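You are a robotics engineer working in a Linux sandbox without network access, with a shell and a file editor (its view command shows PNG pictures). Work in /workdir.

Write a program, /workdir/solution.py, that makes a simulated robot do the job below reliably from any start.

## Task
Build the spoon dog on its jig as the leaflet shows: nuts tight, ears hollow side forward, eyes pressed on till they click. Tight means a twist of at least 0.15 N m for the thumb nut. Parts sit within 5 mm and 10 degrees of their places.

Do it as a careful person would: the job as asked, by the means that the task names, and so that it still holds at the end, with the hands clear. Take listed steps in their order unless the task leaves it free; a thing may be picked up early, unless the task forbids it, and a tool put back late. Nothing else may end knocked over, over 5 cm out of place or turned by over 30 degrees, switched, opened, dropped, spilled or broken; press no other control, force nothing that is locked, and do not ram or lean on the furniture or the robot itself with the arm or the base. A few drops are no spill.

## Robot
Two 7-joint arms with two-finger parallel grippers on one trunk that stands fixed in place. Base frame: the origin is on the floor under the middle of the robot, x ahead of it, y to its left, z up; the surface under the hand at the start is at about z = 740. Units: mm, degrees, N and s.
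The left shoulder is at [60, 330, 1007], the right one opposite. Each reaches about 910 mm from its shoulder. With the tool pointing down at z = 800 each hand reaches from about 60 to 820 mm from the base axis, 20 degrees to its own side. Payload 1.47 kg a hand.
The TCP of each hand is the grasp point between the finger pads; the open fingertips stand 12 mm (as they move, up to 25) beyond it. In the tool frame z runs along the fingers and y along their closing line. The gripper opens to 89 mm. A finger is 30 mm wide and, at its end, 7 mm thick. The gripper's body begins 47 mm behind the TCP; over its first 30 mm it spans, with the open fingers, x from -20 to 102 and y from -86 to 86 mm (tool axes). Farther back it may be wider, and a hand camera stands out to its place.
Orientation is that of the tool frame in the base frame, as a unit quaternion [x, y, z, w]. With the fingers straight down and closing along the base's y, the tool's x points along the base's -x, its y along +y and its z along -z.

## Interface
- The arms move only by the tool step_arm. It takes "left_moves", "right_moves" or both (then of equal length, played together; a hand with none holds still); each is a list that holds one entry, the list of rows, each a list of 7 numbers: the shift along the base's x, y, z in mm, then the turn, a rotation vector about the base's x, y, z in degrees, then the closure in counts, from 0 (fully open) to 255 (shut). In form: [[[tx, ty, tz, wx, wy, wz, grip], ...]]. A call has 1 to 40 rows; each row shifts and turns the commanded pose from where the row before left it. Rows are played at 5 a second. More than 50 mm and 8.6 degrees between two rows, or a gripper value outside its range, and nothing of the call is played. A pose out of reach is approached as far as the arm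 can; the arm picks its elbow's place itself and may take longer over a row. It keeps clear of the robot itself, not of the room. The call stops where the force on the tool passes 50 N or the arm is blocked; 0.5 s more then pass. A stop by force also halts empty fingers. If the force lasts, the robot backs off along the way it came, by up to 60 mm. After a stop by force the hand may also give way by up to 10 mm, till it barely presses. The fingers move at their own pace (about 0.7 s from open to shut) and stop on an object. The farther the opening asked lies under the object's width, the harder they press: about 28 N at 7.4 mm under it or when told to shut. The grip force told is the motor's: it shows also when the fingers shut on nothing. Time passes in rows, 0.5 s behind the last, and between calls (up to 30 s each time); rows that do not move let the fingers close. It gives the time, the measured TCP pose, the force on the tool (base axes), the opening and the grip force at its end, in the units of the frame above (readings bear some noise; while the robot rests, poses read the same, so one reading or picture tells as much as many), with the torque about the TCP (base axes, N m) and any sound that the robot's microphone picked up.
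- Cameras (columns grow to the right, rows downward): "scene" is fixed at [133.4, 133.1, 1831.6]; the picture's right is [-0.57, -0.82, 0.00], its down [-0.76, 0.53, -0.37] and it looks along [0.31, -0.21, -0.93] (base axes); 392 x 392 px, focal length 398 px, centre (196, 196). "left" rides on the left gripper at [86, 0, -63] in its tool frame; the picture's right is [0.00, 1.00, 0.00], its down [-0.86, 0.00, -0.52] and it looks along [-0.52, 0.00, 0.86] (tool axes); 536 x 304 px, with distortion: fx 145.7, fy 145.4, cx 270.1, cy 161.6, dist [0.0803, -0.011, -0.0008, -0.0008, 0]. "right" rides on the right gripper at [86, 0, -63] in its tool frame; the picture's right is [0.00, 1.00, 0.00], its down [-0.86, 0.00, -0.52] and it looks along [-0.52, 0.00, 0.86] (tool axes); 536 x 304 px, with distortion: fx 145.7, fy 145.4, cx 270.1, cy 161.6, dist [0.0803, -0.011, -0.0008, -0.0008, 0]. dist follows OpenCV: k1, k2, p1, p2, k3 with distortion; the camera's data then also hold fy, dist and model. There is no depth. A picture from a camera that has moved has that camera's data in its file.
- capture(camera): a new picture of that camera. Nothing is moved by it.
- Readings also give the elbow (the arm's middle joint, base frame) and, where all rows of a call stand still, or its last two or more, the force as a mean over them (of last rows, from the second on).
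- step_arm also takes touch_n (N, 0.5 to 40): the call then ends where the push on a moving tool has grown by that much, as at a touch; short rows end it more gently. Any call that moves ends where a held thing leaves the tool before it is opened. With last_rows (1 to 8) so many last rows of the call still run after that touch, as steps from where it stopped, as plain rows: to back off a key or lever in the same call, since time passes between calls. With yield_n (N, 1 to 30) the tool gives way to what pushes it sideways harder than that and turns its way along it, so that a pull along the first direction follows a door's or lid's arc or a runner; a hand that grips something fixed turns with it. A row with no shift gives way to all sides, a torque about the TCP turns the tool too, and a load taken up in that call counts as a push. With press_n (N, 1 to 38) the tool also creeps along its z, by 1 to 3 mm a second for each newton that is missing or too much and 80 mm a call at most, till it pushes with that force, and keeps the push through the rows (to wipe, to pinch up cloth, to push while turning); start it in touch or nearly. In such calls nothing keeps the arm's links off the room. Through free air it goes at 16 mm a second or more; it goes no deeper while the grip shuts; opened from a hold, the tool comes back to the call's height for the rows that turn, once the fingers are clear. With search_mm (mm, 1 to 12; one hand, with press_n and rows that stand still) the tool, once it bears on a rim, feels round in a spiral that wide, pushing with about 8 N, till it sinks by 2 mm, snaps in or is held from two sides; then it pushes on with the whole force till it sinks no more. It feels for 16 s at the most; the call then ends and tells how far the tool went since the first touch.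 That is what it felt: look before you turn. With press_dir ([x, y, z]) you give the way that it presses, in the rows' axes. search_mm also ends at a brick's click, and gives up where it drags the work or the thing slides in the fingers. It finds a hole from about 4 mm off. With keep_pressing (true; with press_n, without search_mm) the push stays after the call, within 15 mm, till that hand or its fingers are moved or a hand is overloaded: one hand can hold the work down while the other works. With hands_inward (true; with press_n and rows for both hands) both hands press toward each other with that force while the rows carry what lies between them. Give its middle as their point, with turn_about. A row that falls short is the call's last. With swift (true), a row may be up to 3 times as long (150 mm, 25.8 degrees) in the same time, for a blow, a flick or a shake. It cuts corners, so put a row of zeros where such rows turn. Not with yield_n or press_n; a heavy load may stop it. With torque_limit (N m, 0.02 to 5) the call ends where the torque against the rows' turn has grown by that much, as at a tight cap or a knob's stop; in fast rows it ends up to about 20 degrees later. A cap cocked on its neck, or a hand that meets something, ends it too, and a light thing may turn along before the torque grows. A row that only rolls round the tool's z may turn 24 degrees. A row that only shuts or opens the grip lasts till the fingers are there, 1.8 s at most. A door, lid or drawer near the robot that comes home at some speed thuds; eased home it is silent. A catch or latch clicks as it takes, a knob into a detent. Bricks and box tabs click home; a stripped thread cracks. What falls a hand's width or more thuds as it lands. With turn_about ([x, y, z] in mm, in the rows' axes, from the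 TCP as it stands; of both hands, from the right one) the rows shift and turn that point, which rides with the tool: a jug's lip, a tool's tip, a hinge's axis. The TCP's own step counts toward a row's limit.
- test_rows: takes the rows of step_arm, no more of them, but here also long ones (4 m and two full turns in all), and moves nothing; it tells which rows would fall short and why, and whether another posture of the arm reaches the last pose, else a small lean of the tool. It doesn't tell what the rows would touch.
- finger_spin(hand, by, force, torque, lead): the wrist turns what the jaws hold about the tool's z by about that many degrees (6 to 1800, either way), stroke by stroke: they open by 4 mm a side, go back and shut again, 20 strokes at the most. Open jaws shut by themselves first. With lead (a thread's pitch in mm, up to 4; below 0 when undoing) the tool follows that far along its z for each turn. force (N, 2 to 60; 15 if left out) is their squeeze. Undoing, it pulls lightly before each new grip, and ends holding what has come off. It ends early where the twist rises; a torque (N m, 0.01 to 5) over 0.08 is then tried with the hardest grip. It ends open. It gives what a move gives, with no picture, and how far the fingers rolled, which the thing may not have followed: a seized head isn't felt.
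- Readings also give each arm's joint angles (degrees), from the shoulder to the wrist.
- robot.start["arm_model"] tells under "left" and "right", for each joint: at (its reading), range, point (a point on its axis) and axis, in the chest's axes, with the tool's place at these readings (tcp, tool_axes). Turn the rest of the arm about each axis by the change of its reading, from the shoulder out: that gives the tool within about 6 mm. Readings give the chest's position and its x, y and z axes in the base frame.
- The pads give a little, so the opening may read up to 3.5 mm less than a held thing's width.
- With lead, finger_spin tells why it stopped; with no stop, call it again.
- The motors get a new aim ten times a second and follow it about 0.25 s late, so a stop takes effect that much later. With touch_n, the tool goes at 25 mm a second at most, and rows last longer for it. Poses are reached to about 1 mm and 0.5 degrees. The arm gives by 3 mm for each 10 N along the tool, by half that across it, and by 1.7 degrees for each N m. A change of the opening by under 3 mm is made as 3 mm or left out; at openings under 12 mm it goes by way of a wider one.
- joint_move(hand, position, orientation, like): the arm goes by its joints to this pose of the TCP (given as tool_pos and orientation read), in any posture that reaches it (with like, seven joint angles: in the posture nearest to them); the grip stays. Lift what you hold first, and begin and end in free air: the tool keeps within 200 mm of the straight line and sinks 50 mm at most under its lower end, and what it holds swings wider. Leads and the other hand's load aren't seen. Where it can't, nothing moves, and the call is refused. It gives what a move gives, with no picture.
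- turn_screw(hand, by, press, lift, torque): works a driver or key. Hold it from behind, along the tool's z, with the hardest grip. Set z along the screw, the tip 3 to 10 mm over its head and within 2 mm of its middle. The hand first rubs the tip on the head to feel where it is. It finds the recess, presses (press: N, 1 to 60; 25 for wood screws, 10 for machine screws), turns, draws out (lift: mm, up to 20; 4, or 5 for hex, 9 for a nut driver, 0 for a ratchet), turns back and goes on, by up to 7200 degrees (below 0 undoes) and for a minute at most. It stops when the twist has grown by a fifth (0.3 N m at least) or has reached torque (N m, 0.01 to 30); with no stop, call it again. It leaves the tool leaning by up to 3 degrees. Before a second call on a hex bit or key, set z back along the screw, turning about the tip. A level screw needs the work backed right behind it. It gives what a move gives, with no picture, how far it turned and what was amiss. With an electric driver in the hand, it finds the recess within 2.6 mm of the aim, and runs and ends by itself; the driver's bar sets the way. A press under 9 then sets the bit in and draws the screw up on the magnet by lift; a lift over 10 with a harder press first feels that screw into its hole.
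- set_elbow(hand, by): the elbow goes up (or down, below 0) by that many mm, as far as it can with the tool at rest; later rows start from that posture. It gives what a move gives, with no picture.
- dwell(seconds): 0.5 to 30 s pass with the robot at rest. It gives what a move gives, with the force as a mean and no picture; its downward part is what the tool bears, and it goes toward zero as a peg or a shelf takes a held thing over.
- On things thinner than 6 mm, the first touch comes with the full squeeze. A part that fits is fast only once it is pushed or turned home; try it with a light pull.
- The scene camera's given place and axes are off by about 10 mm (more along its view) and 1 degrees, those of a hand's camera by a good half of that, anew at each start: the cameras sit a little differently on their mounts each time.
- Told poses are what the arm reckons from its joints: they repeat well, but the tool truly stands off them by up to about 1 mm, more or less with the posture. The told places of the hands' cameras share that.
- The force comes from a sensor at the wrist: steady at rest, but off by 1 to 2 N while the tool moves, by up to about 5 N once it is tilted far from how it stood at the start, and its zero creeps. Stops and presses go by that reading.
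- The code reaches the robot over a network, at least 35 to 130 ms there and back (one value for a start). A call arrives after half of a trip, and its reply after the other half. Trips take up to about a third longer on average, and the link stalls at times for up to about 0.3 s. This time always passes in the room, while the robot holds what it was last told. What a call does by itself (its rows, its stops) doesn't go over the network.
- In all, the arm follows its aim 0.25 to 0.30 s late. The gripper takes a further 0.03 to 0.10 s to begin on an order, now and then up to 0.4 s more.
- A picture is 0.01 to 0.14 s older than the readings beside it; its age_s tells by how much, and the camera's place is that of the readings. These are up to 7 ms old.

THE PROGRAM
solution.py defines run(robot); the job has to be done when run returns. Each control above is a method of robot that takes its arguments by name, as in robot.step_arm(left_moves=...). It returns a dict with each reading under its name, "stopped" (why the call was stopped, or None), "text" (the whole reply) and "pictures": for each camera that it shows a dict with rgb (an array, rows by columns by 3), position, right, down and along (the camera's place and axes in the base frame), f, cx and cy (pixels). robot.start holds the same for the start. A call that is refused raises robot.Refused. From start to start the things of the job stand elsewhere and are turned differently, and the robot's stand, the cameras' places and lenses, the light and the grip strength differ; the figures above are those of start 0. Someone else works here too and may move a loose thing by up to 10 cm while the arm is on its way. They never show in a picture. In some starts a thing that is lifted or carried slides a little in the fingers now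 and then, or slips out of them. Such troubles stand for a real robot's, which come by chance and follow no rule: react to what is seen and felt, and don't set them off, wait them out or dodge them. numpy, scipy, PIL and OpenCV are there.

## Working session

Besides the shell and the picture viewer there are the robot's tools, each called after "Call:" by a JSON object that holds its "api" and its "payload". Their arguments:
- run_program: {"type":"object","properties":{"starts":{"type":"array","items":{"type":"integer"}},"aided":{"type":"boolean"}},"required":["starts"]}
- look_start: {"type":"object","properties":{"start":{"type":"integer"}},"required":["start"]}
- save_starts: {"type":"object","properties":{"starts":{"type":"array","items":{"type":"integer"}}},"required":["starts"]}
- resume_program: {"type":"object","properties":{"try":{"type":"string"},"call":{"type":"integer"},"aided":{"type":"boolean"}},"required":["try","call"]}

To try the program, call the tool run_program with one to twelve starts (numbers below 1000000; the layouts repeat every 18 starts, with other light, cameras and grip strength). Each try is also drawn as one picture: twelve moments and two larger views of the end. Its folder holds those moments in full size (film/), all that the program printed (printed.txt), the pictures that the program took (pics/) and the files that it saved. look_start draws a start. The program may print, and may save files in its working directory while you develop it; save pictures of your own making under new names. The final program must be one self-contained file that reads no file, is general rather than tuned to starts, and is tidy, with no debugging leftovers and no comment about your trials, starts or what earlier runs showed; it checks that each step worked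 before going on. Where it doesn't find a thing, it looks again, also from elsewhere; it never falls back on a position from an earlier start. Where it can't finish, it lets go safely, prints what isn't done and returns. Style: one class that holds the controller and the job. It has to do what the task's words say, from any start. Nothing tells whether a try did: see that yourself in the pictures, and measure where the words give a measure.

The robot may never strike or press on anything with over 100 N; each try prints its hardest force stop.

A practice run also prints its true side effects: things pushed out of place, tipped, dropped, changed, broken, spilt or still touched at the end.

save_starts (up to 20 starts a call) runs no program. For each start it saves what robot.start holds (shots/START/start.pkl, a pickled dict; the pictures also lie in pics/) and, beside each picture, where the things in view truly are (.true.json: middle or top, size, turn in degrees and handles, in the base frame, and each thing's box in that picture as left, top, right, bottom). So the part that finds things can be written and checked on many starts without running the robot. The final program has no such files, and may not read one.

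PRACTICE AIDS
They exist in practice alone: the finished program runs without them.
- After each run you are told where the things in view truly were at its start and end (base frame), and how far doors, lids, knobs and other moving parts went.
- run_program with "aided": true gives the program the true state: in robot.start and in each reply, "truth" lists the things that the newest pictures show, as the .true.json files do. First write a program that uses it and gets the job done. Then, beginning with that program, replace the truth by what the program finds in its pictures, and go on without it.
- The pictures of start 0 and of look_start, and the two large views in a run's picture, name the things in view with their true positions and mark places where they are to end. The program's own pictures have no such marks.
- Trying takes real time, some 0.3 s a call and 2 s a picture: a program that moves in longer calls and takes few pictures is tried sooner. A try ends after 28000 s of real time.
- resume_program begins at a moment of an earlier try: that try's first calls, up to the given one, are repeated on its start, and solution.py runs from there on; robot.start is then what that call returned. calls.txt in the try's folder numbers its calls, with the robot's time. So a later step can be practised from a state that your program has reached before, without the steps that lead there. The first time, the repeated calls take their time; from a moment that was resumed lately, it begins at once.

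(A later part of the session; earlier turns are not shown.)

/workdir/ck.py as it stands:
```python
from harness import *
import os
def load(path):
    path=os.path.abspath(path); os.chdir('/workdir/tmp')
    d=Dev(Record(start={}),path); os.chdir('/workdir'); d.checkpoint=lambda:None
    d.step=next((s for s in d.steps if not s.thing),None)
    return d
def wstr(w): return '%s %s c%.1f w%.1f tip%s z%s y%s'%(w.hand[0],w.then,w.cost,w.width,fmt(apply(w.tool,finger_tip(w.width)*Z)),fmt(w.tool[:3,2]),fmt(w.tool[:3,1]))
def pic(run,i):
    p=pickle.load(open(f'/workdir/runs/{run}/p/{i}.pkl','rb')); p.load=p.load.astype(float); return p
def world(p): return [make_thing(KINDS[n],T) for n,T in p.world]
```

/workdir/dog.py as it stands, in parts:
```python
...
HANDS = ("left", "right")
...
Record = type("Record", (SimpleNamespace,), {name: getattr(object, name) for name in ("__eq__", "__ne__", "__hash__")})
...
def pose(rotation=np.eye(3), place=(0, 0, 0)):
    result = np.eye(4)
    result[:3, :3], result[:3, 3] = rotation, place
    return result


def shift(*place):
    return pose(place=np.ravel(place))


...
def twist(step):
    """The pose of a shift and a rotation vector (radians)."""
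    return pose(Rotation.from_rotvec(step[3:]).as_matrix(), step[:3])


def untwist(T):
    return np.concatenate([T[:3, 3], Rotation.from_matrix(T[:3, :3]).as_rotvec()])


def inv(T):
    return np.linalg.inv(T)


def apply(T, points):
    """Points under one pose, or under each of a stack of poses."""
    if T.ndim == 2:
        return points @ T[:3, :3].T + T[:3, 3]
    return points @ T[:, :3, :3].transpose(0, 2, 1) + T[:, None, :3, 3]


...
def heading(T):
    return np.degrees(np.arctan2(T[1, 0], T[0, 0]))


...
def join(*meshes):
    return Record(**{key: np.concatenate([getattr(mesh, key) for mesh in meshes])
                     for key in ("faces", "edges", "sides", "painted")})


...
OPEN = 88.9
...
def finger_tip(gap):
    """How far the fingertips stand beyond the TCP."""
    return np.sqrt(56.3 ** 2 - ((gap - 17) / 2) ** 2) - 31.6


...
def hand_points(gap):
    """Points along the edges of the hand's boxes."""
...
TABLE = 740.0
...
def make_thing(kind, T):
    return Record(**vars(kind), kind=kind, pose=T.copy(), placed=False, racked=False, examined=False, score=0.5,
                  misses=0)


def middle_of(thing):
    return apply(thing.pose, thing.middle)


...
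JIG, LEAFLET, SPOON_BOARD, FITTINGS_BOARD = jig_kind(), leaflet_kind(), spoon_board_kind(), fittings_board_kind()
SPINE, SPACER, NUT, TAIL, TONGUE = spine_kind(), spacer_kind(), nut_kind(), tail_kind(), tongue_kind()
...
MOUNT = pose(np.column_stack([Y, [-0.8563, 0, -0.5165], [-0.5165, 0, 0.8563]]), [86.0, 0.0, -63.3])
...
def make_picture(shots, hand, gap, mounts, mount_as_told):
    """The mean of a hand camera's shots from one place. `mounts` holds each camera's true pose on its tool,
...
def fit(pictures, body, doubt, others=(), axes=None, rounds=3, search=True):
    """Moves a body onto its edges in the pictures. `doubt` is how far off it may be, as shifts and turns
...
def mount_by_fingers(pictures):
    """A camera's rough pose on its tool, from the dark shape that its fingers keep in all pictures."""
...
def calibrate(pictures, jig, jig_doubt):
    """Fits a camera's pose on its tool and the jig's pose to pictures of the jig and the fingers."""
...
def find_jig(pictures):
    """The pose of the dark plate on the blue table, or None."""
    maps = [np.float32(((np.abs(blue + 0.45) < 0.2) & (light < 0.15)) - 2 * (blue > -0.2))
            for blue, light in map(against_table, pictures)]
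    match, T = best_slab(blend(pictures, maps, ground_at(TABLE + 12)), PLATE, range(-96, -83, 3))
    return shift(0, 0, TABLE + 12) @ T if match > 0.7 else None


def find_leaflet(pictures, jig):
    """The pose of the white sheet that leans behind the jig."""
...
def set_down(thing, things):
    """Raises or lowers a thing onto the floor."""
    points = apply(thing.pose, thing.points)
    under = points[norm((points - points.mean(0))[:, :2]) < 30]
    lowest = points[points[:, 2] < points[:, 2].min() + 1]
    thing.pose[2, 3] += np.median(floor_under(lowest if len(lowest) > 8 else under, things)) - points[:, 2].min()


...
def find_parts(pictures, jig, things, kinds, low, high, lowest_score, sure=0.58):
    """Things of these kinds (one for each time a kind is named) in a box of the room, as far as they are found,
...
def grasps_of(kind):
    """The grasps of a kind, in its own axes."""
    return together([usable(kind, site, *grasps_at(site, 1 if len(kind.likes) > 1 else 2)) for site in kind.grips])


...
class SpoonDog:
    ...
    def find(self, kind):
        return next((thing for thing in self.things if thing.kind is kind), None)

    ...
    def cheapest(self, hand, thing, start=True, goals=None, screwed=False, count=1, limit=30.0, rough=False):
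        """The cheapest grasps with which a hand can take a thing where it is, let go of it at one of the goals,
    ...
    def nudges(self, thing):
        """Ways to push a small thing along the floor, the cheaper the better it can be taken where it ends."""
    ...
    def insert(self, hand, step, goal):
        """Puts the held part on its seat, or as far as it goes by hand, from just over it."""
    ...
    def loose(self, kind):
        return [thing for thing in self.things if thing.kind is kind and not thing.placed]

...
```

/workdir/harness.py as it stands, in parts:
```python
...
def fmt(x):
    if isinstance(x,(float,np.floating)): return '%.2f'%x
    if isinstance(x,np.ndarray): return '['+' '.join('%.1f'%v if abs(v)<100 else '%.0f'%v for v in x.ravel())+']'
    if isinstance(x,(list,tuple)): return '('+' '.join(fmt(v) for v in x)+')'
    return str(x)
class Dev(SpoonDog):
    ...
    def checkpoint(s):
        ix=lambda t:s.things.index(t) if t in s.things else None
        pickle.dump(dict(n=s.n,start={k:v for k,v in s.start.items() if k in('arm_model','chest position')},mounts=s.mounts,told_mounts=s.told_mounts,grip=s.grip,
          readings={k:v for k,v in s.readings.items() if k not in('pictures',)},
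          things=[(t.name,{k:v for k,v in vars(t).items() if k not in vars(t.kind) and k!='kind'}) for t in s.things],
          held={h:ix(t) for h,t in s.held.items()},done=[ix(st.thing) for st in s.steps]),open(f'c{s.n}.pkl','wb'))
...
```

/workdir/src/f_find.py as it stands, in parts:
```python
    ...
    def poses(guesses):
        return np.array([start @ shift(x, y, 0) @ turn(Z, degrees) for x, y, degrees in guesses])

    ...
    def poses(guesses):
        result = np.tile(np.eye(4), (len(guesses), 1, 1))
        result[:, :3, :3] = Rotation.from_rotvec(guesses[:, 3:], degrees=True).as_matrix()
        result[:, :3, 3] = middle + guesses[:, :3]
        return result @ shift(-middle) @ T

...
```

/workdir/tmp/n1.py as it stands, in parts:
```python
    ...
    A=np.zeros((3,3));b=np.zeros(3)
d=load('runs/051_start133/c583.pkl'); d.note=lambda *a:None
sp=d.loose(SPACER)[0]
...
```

```bash
cd /workdir; export OPENBLAS_NUM_THREADS=1 OMP_NUM_THREADS=1; cat runs/055_start151/pics/695_left.json; echo; cat > tmp/fp.py <<'E'
from ck import *
import glob,json
def final_pics(run,mounts):
    L=[l.split() for l in open(f'/workdir/runs/{run}/calls.txt')]
    caps=[int(l[0]) for l in L if 'capture' in l]
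    fs=sorted([f for f in glob.glob(f'/workdir/runs/{run}/pics/*.png') if '/000_' not in f],key=lambda f:int(f.split('/')[-1].split('_')[0]))
    groups=[]
    for n,f in zip(caps,fs):
        j=json.load(open(f[:-4]+'.json')); j['rgb']=cv2.imread(f)[...,::-1].copy(); j['n']=n; j['hand']=f[:-4].split('_')[-1]
        if groups and groups[-1][-1]['n']==n-1: groups[-1].append(j)
        else: groups.append([j])
    out=[]
    for g in groups:
        p=make_picture(g,g[0]['hand'],6.0,mounts,MOUNT); p.n=g[-1]['n']; out.append(p)
    for p,gap in zip(out,[OPEN]*6+[OPEN,50,20,OPEN]*2): p.gap=gap
    return out
def calibrated(run):
    mounts={h:MOUNT.copy() for h in HANDS}; pics=final_pics(run,mounts)
    for h in HANDS: mounts[h]=mount_by_fingers([p for p in pics[:6] if p.hand==h])
    J=find_jig(pics[:6]); Js=[]
    for h in HANDS:
        own=[p for p in pics[:14] if p.hand==h]; jig=make_thing(JIG,J)
        fit(own[-4:], jig, np.array([6, 6, 4, 0.3, 0.3, 1.5]))
        s=calibrate(own, jig, np.array([4, 4, 1.5, 0.1, 0.1, 1])); Js.append(jig.pose)
        print(h,round(s,3),fmt(untwist(inv(MOUNT)@mounts[h])*[1,1,1,57.3,57.3,57.3]),jig.pose[:3,3])
    jig=make_thing(JIG,Js[0] @ twist(untwist(inv(Js[0]) @ Js[1]) / 2))
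    return mounts,pics,jig,find_leaflet(pics[:14],jig)
E
cat > tmp/n2.py <<'E'
import sys; sys.path.insert(0,'/workdir/tmp')
from fp import *
mounts,pics,jig,leaf=calibrated('055_start151'); print('leaflet',leaf[:3,3],heading(leaf))
d=load('runs/051_start133/c583.pkl'); d.note=lambda *a:None
ch=jig.pose@inv(d.jig.pose)
for t in d.things:
    if t.placed or t is d.jig: t.pose=ch@t.pose
d.find(LEAFLET).pose=leaf; d.mounts.update(mounts)
sp=d.loose(SPACER)[0]; others=[t for t in d.things if t is not sp]
for a,b in ((545,590),(600,632),(637,661),(674,704),(717,739),(742,764),(774,795)):
    P=[p for p in pics if a<=p.n<=b]
    f,o=find_parts(P,d.jig,others,[SPACER],np.array([440,-60,738.]),np.array([660,260,775.]),0.2)
    print(a,b,[(round(t.score,2),fmt(middle_of(t)),fmt(t.pose[:3,2])) for t in f+o])
d.things=others; d.n=0
import os; os.chdir('/workdir/tmp'); Dev.checkpoint(d); os.rename('c0.pkl','/workdir/runs/055_start151/c0.pkl')
E
./py tmp/n2.py
```

```text
{"position": [532.7, 48.9, 880.6], "right": [-0.4564, 0.7843, 0.4201], "down": [0.848, 0.2404, 0.4723], "along": [0.2695, 0.5718, -0.7748], "f": 145.7, "cx": 270.1, "cy": 161.6, "fy": 145.4, "dist": [0.0803, -0.011, -0.0008, -0.0008, 0], "model": "radial", "age_s": 0.037}
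left 0.654 [-0.8 1.3 -8.1 -0.3 -0.0 0.2] [519.5 203.4 751.7]
right 0.607 [-2.0 1.7 2.1 0.5 0.5 -0.6] [519.9 203.7 752.2]
leaflet [634.6 212.5 740. ] 0.20169775153186142
545 590 [(np.float64(0.48), '[577 141 755]', '[-0.0 -0.0 1.0]')]
600 632 [(np.float64(0.52), '[577 142 755]', '[0.0 0.0 1.0]')]
637 661 [(np.float64(0.33), '[512 31.5 749]', '[-0.0 -1.0 0.1]')]
674 704 [(np.float64(0.65), '[607 138 743]', '[-0.0 0.0 1.0]')]
717 739 [(np.float64(0.6), '[623 157 743]', '[-0.0 -0.0 1.0]')]
742 764 [(np.float64(0.61), '[623 157 743]', '[0.0 -0.0 1.0]')]
774 795 [(np.float64(0.62), '[623 157 743]', '[0.0 -0.0 1.0]')]
```

```bash
cd /workdir; export OPENBLAS_NUM_THREADS=1 OMP_NUM_THREADS=1; cat > tmp/n3.py <<'E'
from ck import *
import sys,json,time
d=load('runs/055_start151/c0.pkl'); d.note=lambda *a:None
sp=make_thing(SPACER,np.eye(4)); d.things.append(sp)
def cell(xy):
    sp.pose=shift(xy[0],xy[1],TABLE+30); sp.racked=False; set_down(sp,d.things)
    g=[w.cost for h in HANDS for w in d.cheapest(h,sp,limit=30.0)]
    return min(g,default=99)
if len(sys.argv)>1:
    xs=list(range(593,630,5)); ys=list(range(20,340,20))
    print('     ',' '.join('%3d'%y for y in ys))
    for x in xs: print(x,' ',' '.join('%3d'%cell((x,y)) for y in ys))
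for xy,tried in (((577,141),0),((607,138),0),((607,138),1),((623,157),2),((623,157),3)):
    print(xy,tried,'plain',cell(xy)); t=time.time()
    d.shunned=[Record(then='nudge',thing=sp,hand='left',found_at=np.eye(4),move=X)]*tried
    for w in sorted(d.nudges(sp),key=lambda w:w.cost)[:5]: print('   ',w.hand,round(w.cost,1),fmt(w.move),fmt(w.start[:3,2]),fmt(w.start[:3,0]))
    print('    rough',[round(w.cost,1) for h in HANDS for w in d.cheapest(h,sp,rough=True)],round(time.time()-t))
E
./py tmp/n3.py map
```

```text
       20  40  60  80 100 120 140 160 180 200 220 240 260 280 300 320
593     3   3  99  99  99  99  99  99  99  99  99  99  99  99  99  99
598     3   3   3  99  99  99  99  99  99  99  99  99  99  99  99  99
603     3   3   3   4  99  99  99   7  99  99  99  99  99  99  99  99
608     3   3   3   3   4  99  99  99  99  99   5  99  99  99  99  99
613     3   3   3   3   4  99  99  99  99  99  99  99  99  99  99  99
618     3   3   3   4   4  99  99  99  99  99  99  99  99  99  99   3
623     3   3   3   3  99  99  99  99  99  99  99  99  99  99   5   4
628     3   3   4   5  99  99  99  99  99  99  99  99  99  99  99  99
(577, 141) 0 plain 99
    left 18.2 [10.4 -6.0 0.0] [-0.4 0.0 -0.9] [-0.5 -0.9 0.2]
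    rough [] 5
(607, 138) 0 plain 99
    left 13.6 [-0.0 -54.0 0.0] [0.0 -0.4 -0.9] [-0.2 0.9 -0.4]
    left 13.6 [0.0 54.0 0.0] [-0.0 0.4 -0.9] [-0.2 -0.9 -0.4]
    left 18.2 [4.5 7.8 0.0] [-0.0 0.4 -0.9] [-0.2 -0.9 -0.4]
    rough [] 8
(607, 138) 1 plain 99
    left 16.3 [8.5 31.9 0.0] [0.0 -0.4 -0.9] [-0.2 0.9 -0.4]
    left 17.8 [-2.3 8.7 0.0] [-0.0 0.4 -0.9] [-0.2 -0.9 -0.4]
    rough [] 8
(623, 157) 2 plain 99
    left 19.0 [-0.0 -12.0 0.0] [0.3 0.3 -0.9] [0.5 -0.9 -0.1]
    rough [] 5
(623, 157) 3 plain 99
    rough [] 5
```

```bash
cd /workdir; export OPENBLAS_NUM_THREADS=1 OMP_NUM_THREADS=1; cat > tmp/n4.py <<'E'
from ck import *
d=load('runs/055_start151/c0.pkl'); d.note=lambda *a:None
sp=make_thing(SPACER,np.eye(4)); d.things.append(sp)
for xy in ((607,80),(607,84),(607,88),(608,84),(607,70),(603,160),(608,220)):
    sp.pose=shift(xy[0],xy[1],TABLE+30); sp.racked=False; set_down(sp,d.things)
    for lim in (10.,30.): print(xy,lim,fmt(sp.pose[:3,3]),[(wstr(w),fmt((w.poses[0]@w.tool)[:3,2]),fmt((w.poses[0]@w.tool)[:3,0])) for h in HANDS for w in d.cheapest(h,sp,limit=lim)])
g=grasps_of(SPACER); print(len(g.cost)); 
for T,c in zip(g.tool,g.cost):
    if T[2,2]<-0.6: print(fmt(T[:3,2]),fmt(apply(T,finger_tip(18)*Z)),round(c,1), 'low', round(apply(T,hand_points(26))[:,2].min(),1))
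E
./py tmp/n4.py; sed -n '/^def set_down/,/^def /p;/^def floor_under/,/^def /p;/^def on_slab/,/^def /p;/^def ground_at/,/^def /p' src/f_find.py; grep -n "^CELL\|^GROUND\|^SPINS" src/*.py; cat tmp/r8.py
```

```text
(607, 80) 10.0 [607 80.0 740] [('l mount c3.4 w18.0 tip[0.0 -7.0 1.0] z[0.0 -0.0 -1.0] y[1.0 0.0 0.0]', '[0.0 0.0 -1.0]', '[-0.9 -0.5 -0.0]')]
(607, 80) 30.0 [607 80.0 740] [('l mount c3.4 w18.0 tip[0.0 -7.0 1.0] z[0.0 -0.0 -1.0] y[1.0 0.0 0.0]', '[0.0 0.0 -1.0]', '[-0.9 -0.5 -0.0]'), ('r mount c10.1 w18.0 tip[0.0 7.0 5.0] z[0.0 0.0 1.0] y[1.0 0.0 0.0]', '[0.0 0.0 -1.0]', '[-0.9 -0.5 -0.0]')]
(607, 84) 10.0 [607 84.0 740] []
(607, 84) 30.0 [607 84.0 740] []
(607, 88) 10.0 [607 88.0 740] []
(607, 88) 30.0 [607 88.0 740] []
(608, 84) 10.0 [608 84.0 740] []
(608, 84) 30.0 [608 84.0 740] []
(607, 70) 10.0 [607 70.0 740] [('l mount c3.2 w18.0 tip[0.0 -0.0 1.0] z[0.0 -0.0 -1.0] y[1.0 0.0 0.0]', '[0.0 0.0 -1.0]', '[-1.0 -0.3 -0.0]'), ('r mount c3.8 w18.0 tip[0.0 -0.0 1.0] z[0.0 -0.0 -1.0] y[1.0 0.0 0.0]', '[0.0 0.0 -1.0]', '[-1.0 -0.3 -0.0]')]
(607, 70) 30.0 [607 70.0 740] [('l mount c3.2 w18.0 tip[0.0 -0.0 1.0] z[0.0 -0.0 -1.0] y[1.0 0.0 0.0]', '[0.0 0.0 -1.0]', '[-1.0 -0.3 -0.0]'), ('r mount c3.8 w18.0 tip[0.0 -0.0 1.0] z[0.0 -0.0 -1.0] y[1.0 0.0 0.0]', '[0.0 0.0 -1.0]', '[-1.0 -0.3 -0.0]')]
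(603, 160) 10.0 [603 160 740] [('r mount c7.7 w18.0 tip[0.0 11.4 5.0] z[0.0 0.3 -1.0] y[1.0 0.0 0.0]', '[0.2 -0.1 -1.0]', '[0.8 -0.5 0.3]')]
(603, 160) 30.0 [603 160 740] [('r mount c7.7 w18.0 tip[0.0 11.4 5.0] z[0.0 0.3 -1.0] y[1.0 0.0 0.0]', '[0.2 -0.1 -1.0]', '[0.8 -0.5 0.3]')]
(608, 220) 10.0 [608 220 740] [('l mount c5.3 w18.0 tip[0.0 -11.4 1.0] z[0.0 -0.3 1.0] y[1.0 0.0 0.0]', '[0.2 0.2 -1.0]', '[0.7 0.7 0.3]')]
(608, 220) 30.0 [608 220 740] [('l mount c5.3 w18.0 tip[0.0 -11.4 1.0] z[0.0 -0.3 1.0] y[1.0 0.0 0.0]', '[0.2 0.2 -1.0]', '[0.7 0.7 0.3]')]
615
[0.0 -0.7 -0.7] [0.0 -0.7 2.3] 2.9 low -20.5
[0.0 -0.7 -0.7] [0.0 -5.7 7.2] 3.1 low -15.6
[0.0 -0.7 -0.7] [0.0 4.2 -2.7] 3.1 low -25.5
[0.0 -0.7 -0.7] [0.0 -8.8 10.4] 3.4 low -12.4
[0.0 -0.7 -0.7] [0.0 7.4 -5.8] 3.6 low -28.7
[0.0 -0.7 -0.7] [0.0 -1.4 1.6] 1.7 low -21.3
[0.0 -0.7 -0.7] [0.0 -6.4 6.5] 1.9 low -16.3
[0.0 -0.7 -0.7] [0.0 3.5 -3.4] 1.9 low -26.2
[0.0 -0.7 -0.7] [0.0 -9.5 9.7] 2.2 low -13.1
[0.0 -0.7 -0.7] [0.0 6.7 -6.5] 2.7 low -29.4
[0.0 -0.7 -0.7] [0.0 -3.5 -0.5] 0.3 low -23.4
[0.0 -0.7 -0.7] [0.0 -8.5 4.4] 0.4 low -18.4
[0.0 -0.7 -0.7] [0.0 1.4 -5.5] 0.5 low -28.3
[0.0 -0.7 -0.7] [0.0 -11.7 7.6] 1.1 low -15.2
[0.0 -0.7 -0.7] [0.0 4.6 -8.7] 1.3 low -31.5
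[0.0 -0.7 -0.7] [0.0 -5.7 -2.7] 0.4 low -25.5
[0.0 -0.7 -0.7] [0.0 -10.6 2.3] 0.5 low -20.5
[0.0 -0.7 -0.7] [0.0 -0.7 -7.6] 0.5 low -30.4
[0.0 -0.7 -0.7] [0.0 -13.8 5.5] 1.2 low -17.4
[0.0 -0.7 -0.7] [0.0 2.5 -10.8] 1.2 low -33.6
[0.0 -0.7 -0.7] [0.0 -9.9 -6.9] 0.6 low -29.7
[0.0 -0.7 -0.7] [0.0 -14.8 -1.9] 0.7 low -24.8
[0.0 -0.7 -0.7] [0.0 -4.9 -11.8] 0.7 low -34.7
[0.0 -0.7 -0.7] [0.0 -18.0 1.2] 1.4 low -21.6
[0.0 -0.7 -0.7] [0.0 -1.8 -15.0] 1.4 low -37.9
[0.0 -0.5 -0.9] [0.0 -0.5 2.1] 2.8 low -5.2
[0.0 -0.5 -0.9] [0.0 -6.6 5.6] 2.9 low -1.7
[0.0 -0.5 -0.9] [0.0 5.6 -1.4] 2.9 low -8.7
[0.0 -0.5 -0.9] [0.0 -10.5 7.9] 3.3 low 0.5
[0.0 -0.5 -0.9] [0.0 9.5 -3.6] 3.4 low -11.0
[0.0 -0.5 -0.9] [0.0 -1.0 1.3] 1.7 low -6.1
[0.0 -0.5 -0.9] [0.0 -7.1 4.8] 1.9 low -2.6
[0.0 -0.5 -0.9] [0.0 5.1 -2.2] 1.9 low -9.6
[0.0 -0.5 -0.9] [0.0 -11.0 7.0] 2.2 low -0.3
[0.0 -0.5 -0.9] [0.0 9.0 -4.5] 2.6 low -11.8
[0.0 -0.5 -0.9] [0.0 -1.5 0.4] 0.8 low -6.9
[0.0 -0.5 -0.9] [0.0 -7.6 3.9] 1.0 low -3.4
[0.0 -0.5 -0.9] [0.0 4.6 -3.1] 1.0 low -10.4
[0.0 -0.5 -0.9] [0.0 -11.5 6.2] 1.4 low -1.2
[0.0 -0.5 -0.9] [0.0 8.5 -5.3] 1.9 low -12.7
[0.0 -0.5 -0.9] [0.0 -2.5 -1.3] 0.3 low -8.7
[0.0 -0.5 -0.9] [0.0 -8.6 2.2] 0.4 low -5.2
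[0.0 -0.5 -0.9] [0.0 3.6 -4.8] 0.4 low -12.2
[0.0 -0.5 -0.9] [0.0 -12.5 4.4] 1.1 low -2.9
[0.0 -0.5 -0.9] [0.0 7.5 -7.1] 1.3 low -14.4
[0.0 -0.5 -0.9] [0.0 -4.0 -3.9] 0.4 low -11.3
[0.0 -0.5 -0.9] [0.0 -10.1 -0.4] 0.5 low -7.8
[0.0 -0.5 -0.9] [0.0 2.1 -7.4] 0.5 low -14.8
[0.0 -0.5 -0.9] [0.0 -14.0 1.8] 1.2 low -5.5
[0.0 -0.5 -0.9] [0.0 6.0 -9.7] 1.2 low -17.0
[0.0 -0.5 -0.9] [0.0 -7.0 -9.1] 0.6 low -16.5
[0.0 -0.5 -0.9] [0.0 -13.1 -5.6] 0.7 low -13.0
[0.0 -0.5 -0.9] [0.0 -0.9 -12.6] 0.7 low -20.0
[0.0 -0.5 -0.9] [0.0 -17.0 -3.4] 1.4 low -10.7
[0.0 -0.5 -0.9] [0.0 3.0 -14.9] 1.4 low -22.2
[0.0 -0.3 -1.0] [0.0 -0.3 2.0] 2.7 low -1.7
[0.0 -0.3 -1.0] [0.0 -7.0 3.8] 2.8 low 0.1
[0.0 -0.3 -1.0] [0.0 6.5 0.2] 2.8 low -3.5
[0.0 -0.3 -1.0] [0.0 -11.4 5.0] 3.2 low 1.3
[0.0 -0.3 -1.0] [0.0 10.8 -0.9] 3.3 low -4.7
[0.0 -0.3 -1.0] [0.0 -0.5 1.1] 1.7 low -2.6
[0.0 -0.3 -1.0] [0.0 -7.3 2.9] 1.9 low -0.8
[0.0 -0.3 -1.0] [0.0 6.2 -0.7] 1.9 low -4.5
[0.0 -0.3 -1.0] [0.0 -11.6 4.0] 2.3 low 0.3
[0.0 -0.3 -1.0] [0.0 10.6 -1.9] 2.5 low -5.6
[0.0 -0.3 -1.0] [0.0 -0.8 0.1] 0.8 low -3.6
[0.0 -0.3 -1.0] [0.0 -7.5 1.9] 1.0 low -1.8
[0.0 -0.3 -1.0] [0.0 6.0 -1.7] 1.0 low -5.4
[0.0 -0.3 -1.0] [0.0 -11.9 3.1] 1.5 low -0.6
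[0.0 -0.3 -1.0] [0.0 10.3 -2.9] 1.8 low -6.6
[0.0 -0.3 -1.0] [0.0 -1.3 -1.8] 0.3 low -5.5
[0.0 -0.3 -1.0] [0.0 -8.1 -0.0] 0.4 low -3.7
[0.0 -0.3 -1.0] [0.0 5.5 -3.6] 0.4 low -7.4
[0.0 -0.3 -1.0] [0.0 -12.4 1.1] 1.1 low -2.6
[0.0 -0.3 -1.0] [0.0 9.8 -4.8] 1.3 low -8.5
[0.0 -0.3 -1.0] [0.0 -2.1 -4.7] 0.4 low -8.4
[0.0 -0.3 -1.0] [0.0 -8.8 -2.9] 0.5 low -6.6
[0.0 -0.3 -1.0] [0.0 4.7 -6.5] 0.5 low -10.2
[0.0 -0.3 -1.0] [0.0 -13.2 -1.8] 1.2 low -5.5
[0.0 -0.3 -1.0] [0.0 9.0 -7.7] 1.2 low -11.4
[0.0 -0.3 -1.0] [0.0 -3.6 -10.5] 0.6 low -14.2
[0.0 -0.3 -1.0] [0.0 -10.4 -8.7] 0.7 low -12.4
[0.0 -0.3 -1.0] [0.0 3.1 -12.3] 0.7 low -16.0
[0.0 -0.3 -1.0] [0.0 -14.7 -7.5] 1.4 low -11.3
[0.0 -0.3 -1.0] [0.0 7.5 -13.5] 1.4 low -17.2
[0.0 -0.0 -1.0] [0.0 -0.0 2.0] 2.6 low 2.2
[0.0 -0.0 -1.0] [0.0 -7.0 2.0] 2.8 low 2.2
[0.0 -0.0 -1.0] [0.0 7.0 2.0] 2.8 low 2.2
[0.0 -0.0 -1.0] [0.0 -11.5 2.0] 3.1 low 2.2
[0.0 -0.0 -1.0] [0.0 11.5 2.0] 3.1 low 2.2
[0.0 -0.0 -1.0] [0.0 -0.0 1.0] 1.7 low 1.2
[0.0 -0.0 -1.0] [0.0 -7.0 1.0] 1.9 low 1.2
[0.0 -0.0 -1.0] [0.0 7.0 1.0] 1.9 low 1.2
[0.0 -0.0 -1.0] [0.0 -11.5 1.0] 2.4 low 1.2
[0.0 -0.0 -1.0] [0.0 11.5 1.0] 2.4 low 1.2
[0.0 -0.0 -1.0] [0.0 -0.0 0.0] 0.8 low 0.2
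[0.0 -0.0 -1.0] [0.0 -7.0 0.0] 1.0 low 0.2
[0.0 -0.0 -1.0] [0.0 7.0 -0.0] 1.0 low 0.2
[0.0 -0.0 -1.0] [0.0 -11.5 0.0] 1.7 low 0.2
[0.0 -0.0 -1.0] [0.0 11.5 -0.0] 1.7 low 0.2
[0.0 -0.0 -1.0] [0.0 -0.0 -2.0] 0.3 low -1.8
[0.0 -0.0 -1.0] [0.0 -7.0 -2.0] 0.4 low -1.8
[0.0 -0.0 -1.0] [0.0 7.0 -2.0] 0.4 low -1.8
[0.0 -0.0 -1.0] [0.0 -11.5 -2.0] 1.2 low -1.8
[0.0 -0.0 -1.0] [0.0 11.5 -2.0] 1.2 low -1.8
[0.0 -0.0 -1.0] [0.0 -0.0 -5.0] 0.4 low -4.8
[0.0 -0.0 -1.0] [0.0 -7.0 -5.0] 0.5 low -4.8
[0.0 -0.0 -1.0] [0.0 7.0 -5.0] 0.5 low -4.8
[0.0 -0.0 -1.0] [0.0 -11.5 -5.0] 1.2 low -4.8
[0.0 -0.0 -1.0] [0.0 11.5 -5.0] 1.2 low -4.8
[0.0 -0.0 -1.0] [0.0 -0.0 -11.0] 0.6 low -10.8
[0.0 -0.0 -1.0] [0.0 -7.0 -11.0] 0.7 low -10.8
[0.0 -0.0 -1.0] [0.0 7.0 -11.0] 0.7 low -10.8
[0.0 -0.0 -1.0] [0.0 -11.5 -11.0] 1.4 low -10.8
[0.0 -0.0 -1.0] [0.0 11.5 -11.0] 1.4 low -10.8
[0.0 0.3 -1.0] [0.0 0.3 2.0] 2.7 low -1.7
[0.0 0.3 -1.0] [0.0 -6.5 0.2] 2.8 low -3.5
[0.0 0.3 -1.0] [0.0 7.0 3.8] 2.8 low 0.1
[0.0 0.3 -1.0] [0.0 -10.8 -0.9] 3.3 low -4.7
[0.0 0.3 -1.0] [0.0 11.4 5.0] 3.2 low 1.3
[0.0 0.3 -1.0] [0.0 0.5 1.1] 1.7 low -2.6
[0.0 0.3 -1.0] [0.0 -6.2 -0.7] 1.9 low -4.5
[0.0 0.3 -1.0] [0.0 7.3 2.9] 1.9 low -0.8
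[0.0 0.3 -1.0] [0.0 -10.6 -1.9] 2.5 low -5.6
[0.0 0.3 -1.0] [0.0 11.6 4.0] 2.3 low 0.3
[0.0 0.3 -1.0] [0.0 0.8 0.1] 0.8 low -3.6
[0.0 0.3 -1.0] [0.0 -6.0 -1.7] 1.0 low -5.4
[0.0 0.3 -1.0] [0.0 7.5 1.9] 1.0 low -1.8
[0.0 0.3 -1.0] [0.0 -10.3 -2.9] 1.8 low -6.6
[0.0 0.3 -1.0] [0.0 11.9 3.1] 1.5 low -0.6
[0.0 0.3 -1.0] [0.0 1.3 -1.8] 0.3 low -5.5
[0.0 0.3 -1.0] [0.0 -5.5 -3.6] 0.4 low -7.4
[0.0 0.3 -1.0] [0.0 8.1 -0.0] 0.4 low -3.7
[0.0 0.3 -1.0] [0.0 -9.8 -4.8] 1.3 low -8.5
[0.0 0.3 -1.0] [0.0 12.4 1.1] 1.1 low -2.6
[0.0 0.3 -1.0] [0.0 2.1 -4.7] 0.4 low -8.4
[0.0 0.3 -1.0] [0.0 -4.7 -6.5] 0.5 low -10.2
[0.0 0.3 -1.0] [0.0 8.8 -2.9] 0.5 low -6.6
[0.0 0.3 -1.0] [0.0 -9.0 -7.7] 1.2 low -11.4
[0.0 0.3 -1.0] [0.0 13.2 -1.8] 1.2 low -5.5
[0.0 0.3 -1.0] [0.0 3.6 -10.5] 0.6 low -14.2
[0.0 0.3 -1.0] [0.0 -3.1 -12.3] 0.7 low -16.0
[0.0 0.3 -1.0] [0.0 10.4 -8.7] 0.7 low -12.4
[0.0 0.3 -1.0] [0.0 -7.5 -13.5] 1.4 low -17.2
[0.0 0.3 -1.0] [0.0 14.7 -7.5] 1.4 low -11.3
[0.0 0.5 -0.9] [0.0 0.5 2.1] 2.8 low -5.2
[0.0 0.5 -0.9] [0.0 -5.6 -1.4] 2.9 low -8.7
[0.0 0.5 -0.9] [0.0 6.6 5.6] 2.9 low -1.7
[0.0 0.5 -0.9] [0.0 -9.5 -3.6] 3.4 low -11.0
[0.0 0.5 -0.9] [0.0 10.5 7.9] 3.3 low 0.5
[0.0 0.5 -0.9] [0.0 1.0 1.3] 1.7 low -6.1
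[0.0 0.5 -0.9] [0.0 -5.1 -2.2] 1.9 low -9.6
[0.0 0.5 -0.9] [0.0 7.1 4.8] 1.9 low -2.6
[0.0 0.5 -0.9] [0.0 -9.0 -4.5] 2.6 low -11.8
[0.0 0.5 -0.9] [0.0 11.0 7.0] 2.2 low -0.3
[0.0 0.5 -0.9] [0.0 1.5 0.4] 0.8 low -6.9
[0.0 0.5 -0.9] [0.0 -4.6 -3.1] 1.0 low -10.4
[0.0 0.5 -0.9] [0.0 7.6 3.9] 1.0 low -3.4
[0.0 0.5 -0.9] [0.0 -8.5 -5.3] 1.9 low -12.7
[0.0 0.5 -0.9] [0.0 11.5 6.2] 1.4 low -1.2
[0.0 0.5 -0.9] [0.0 2.5 -1.3] 0.3 low -8.7
[0.0 0.5 -0.9] [0.0 -3.6 -4.8] 0.4 low -12.2
[0.0 0.5 -0.9] [0.0 8.6 2.2] 0.4 low -5.2
[0.0 0.5 -0.9] [0.0 -7.5 -7.1] 1.3 low -14.4
[0.0 0.5 -0.9] [0.0 12.5 4.4] 1.1 low -2.9
[0.0 0.5 -0.9] [0.0 4.0 -3.9] 0.4 low -11.3
[0.0 0.5 -0.9] [0.0 -2.1 -7.4] 0.5 low -14.8
[0.0 0.5 -0.9] [0.0 10.1 -0.4] 0.5 low -7.8
[0.0 0.5 -0.9] [0.0 -6.0 -9.7] 1.2 low -17.0
[0.0 0.5 -0.9] [0.0 14.0 1.8] 1.2 low -5.5
[0.0 0.5 -0.9] [0.0 7.0 -9.1] 0.6 low -16.5
[0.0 0.5 -0.9] [0.0 0.9 -12.6] 0.7 low -20.0
[0.0 0.5 -0.9] [0.0 13.1 -5.6] 0.7 low -13.0
[0.0 0.5 -0.9] [0.0 -3.0 -14.9] 1.4 low -22.2
[0.0 0.5 -0.9] [0.0 17.0 -3.4] 1.4 low -10.7
[0.0 0.7 -0.7] [0.0 0.7 2.3] 2.9 low -8.2
[0.0 0.7 -0.7] [0.0 -4.2 -2.7] 3.1 low -13.1
[0.0 0.7 -0.7] [0.0 5.7 7.2] 3.1 low -3.2
[0.0 0.7 -0.7] [0.0 -7.4 -5.8] 3.6 low -16.3
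[0.0 0.7 -0.7] [0.0 8.8 10.4] 3.4 low -0.1
[0.0 0.7 -0.7] [0.0 1.4 1.6] 1.7 low -8.9
[0.0 0.7 -0.7] [0.0 -3.5 -3.4] 1.9 low -13.8
[0.0 0.7 -0.7] [0.0 6.4 6.5] 1.9 low -3.9
[0.0 0.7 -0.7] [0.0 -6.7 -6.5] 2.7 low -17.0
[0.0 0.7 -0.7] [0.0 9.5 9.7] 2.2 low -0.8
[0.0 0.7 -0.7] [0.0 3.5 -0.5] 0.3 low -11.0
[0.0 0.7 -0.7] [0.0 -1.4 -5.5] 0.5 low -16.0
[0.0 0.7 -0.7] [0.0 8.5 4.4] 0.4 low -6.1
[0.0 0.7 -0.7] [0.0 -4.6 -8.7] 1.3 low -19.1
[0.0 0.7 -0.7] [0.0 11.7 7.6] 1.1 low -2.9
[0.0 0.7 -0.7] [0.0 5.7 -2.7] 0.4 low -13.1
[0.0 0.7 -0.7] [0.0 0.7 -7.6] 0.5 low -18.1
[0.0 0.7 -0.7] [0.0 10.6 2.3] 0.5 low -8.2
[0.0 0.7 -0.7] [0.0 -2.5 -10.8] 1.2 low -21.3
[0.0 0.7 -0.7] [0.0 13.8 5.5] 1.2 low -5.0
[0.0 0.7 -0.7] [0.0 9.9 -6.9] 0.6 low -17.4
[0.0 0.7 -0.7] [0.0 4.9 -11.8] 0.7 low -22.3
[0.0 0.7 -0.7] [0.0 14.8 -1.9] 0.7 low -12.4
[0.0 0.7 -0.7] [0.0 1.8 -15.0] 1.4 low -25.5
[0.0 0.7 -0.7] [0.0 18.0 1.2] 1.4 low -9.2
def ground_at(height):
    return np.dstack([GROUND, np.full(GROUND.shape[:2], height)])


def ground_cells(points):
def on_slab(points, thing, margin=0.0):
    (x0, x1), (y0, y1) = thing.slab
    x, y, _ = np.moveaxis(apply(inv(thing.pose), points), -1, 0)
    return (x > x0 + margin) & (x < x1 - margin) & (y > y0 + margin) & (y < y1 - margin)


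def nearest_pictures(pictures, body, count):
def floor_under(points, things, margin=-3.0):
    """The height of the table, or of a slab on it, under points. Beyond the table's edge things may hang lower."""
    height = np.full(points.shape[:-1], TABLE)
    for thing in sorted(things, key=lambda thing: thing.kind is not JIG):
        if thing.kind is JIG:
            height[~on_table(points, thing, -6.0)] -= 50
        if thing.slab:
            height[on_slab(points, thing, margin)] = thing.pose[2, 3]
    return height


def rough_poses(kind, volume, things, count, swing):
def set_down(thing, things):
    """Raises or lowers a thing onto the floor."""
    points = apply(thing.pose, thing.points)
    under = points[norm((points - points.mean(0))[:, :2]) < 30]
    lowest = points[points[:, 2] < points[:, 2].min() + 1]
    thing.pose[2, 3] += np.median(floor_under(lowest if len(lowest) > 8 else under, things)) - points[:, 2].min()


def stands(thing):
src/d_models.py:13:SPINS = [turn(Z, degrees) for degrees in range(0, 360, 15)]
src/f_find.py:5:CELL = 2.5
src/f_find.py:6:GROUND = np.stack(np.meshgrid(np.arange(130, 1080, CELL), np.arange(-580, 800, CELL), indexing="ij"), -1)
from ck import *
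import sys,time
for ck,kind,idx in eval(sys.argv[1]):
    d=load('runs/'+ck); th=d.loose(KINDS[kind])[idx]
    print('==',ck,kind,fmt(middle_of(th)),fmt(th.pose[:3,2]))
    t=time.time(); ws=[w for h in HANDS for w in d.cheapest(h,th,rough=True)]; print([wstr(w) for w in ws],round(time.time()-t,1))
    t=time.time()
    for w in sorted(d.nudges(th),key=lambda w:w.cost)[:5]: print('  ',w.hand,round(w.cost,1),fmt(w.move),'z',fmt(w.start[:3,2]),'x',fmt(w.start[:3,0]),'low',round(apply(w.start,hand_points(0))[:,2].min(),1))
    print('  time',round(time.time()-t,1))
```

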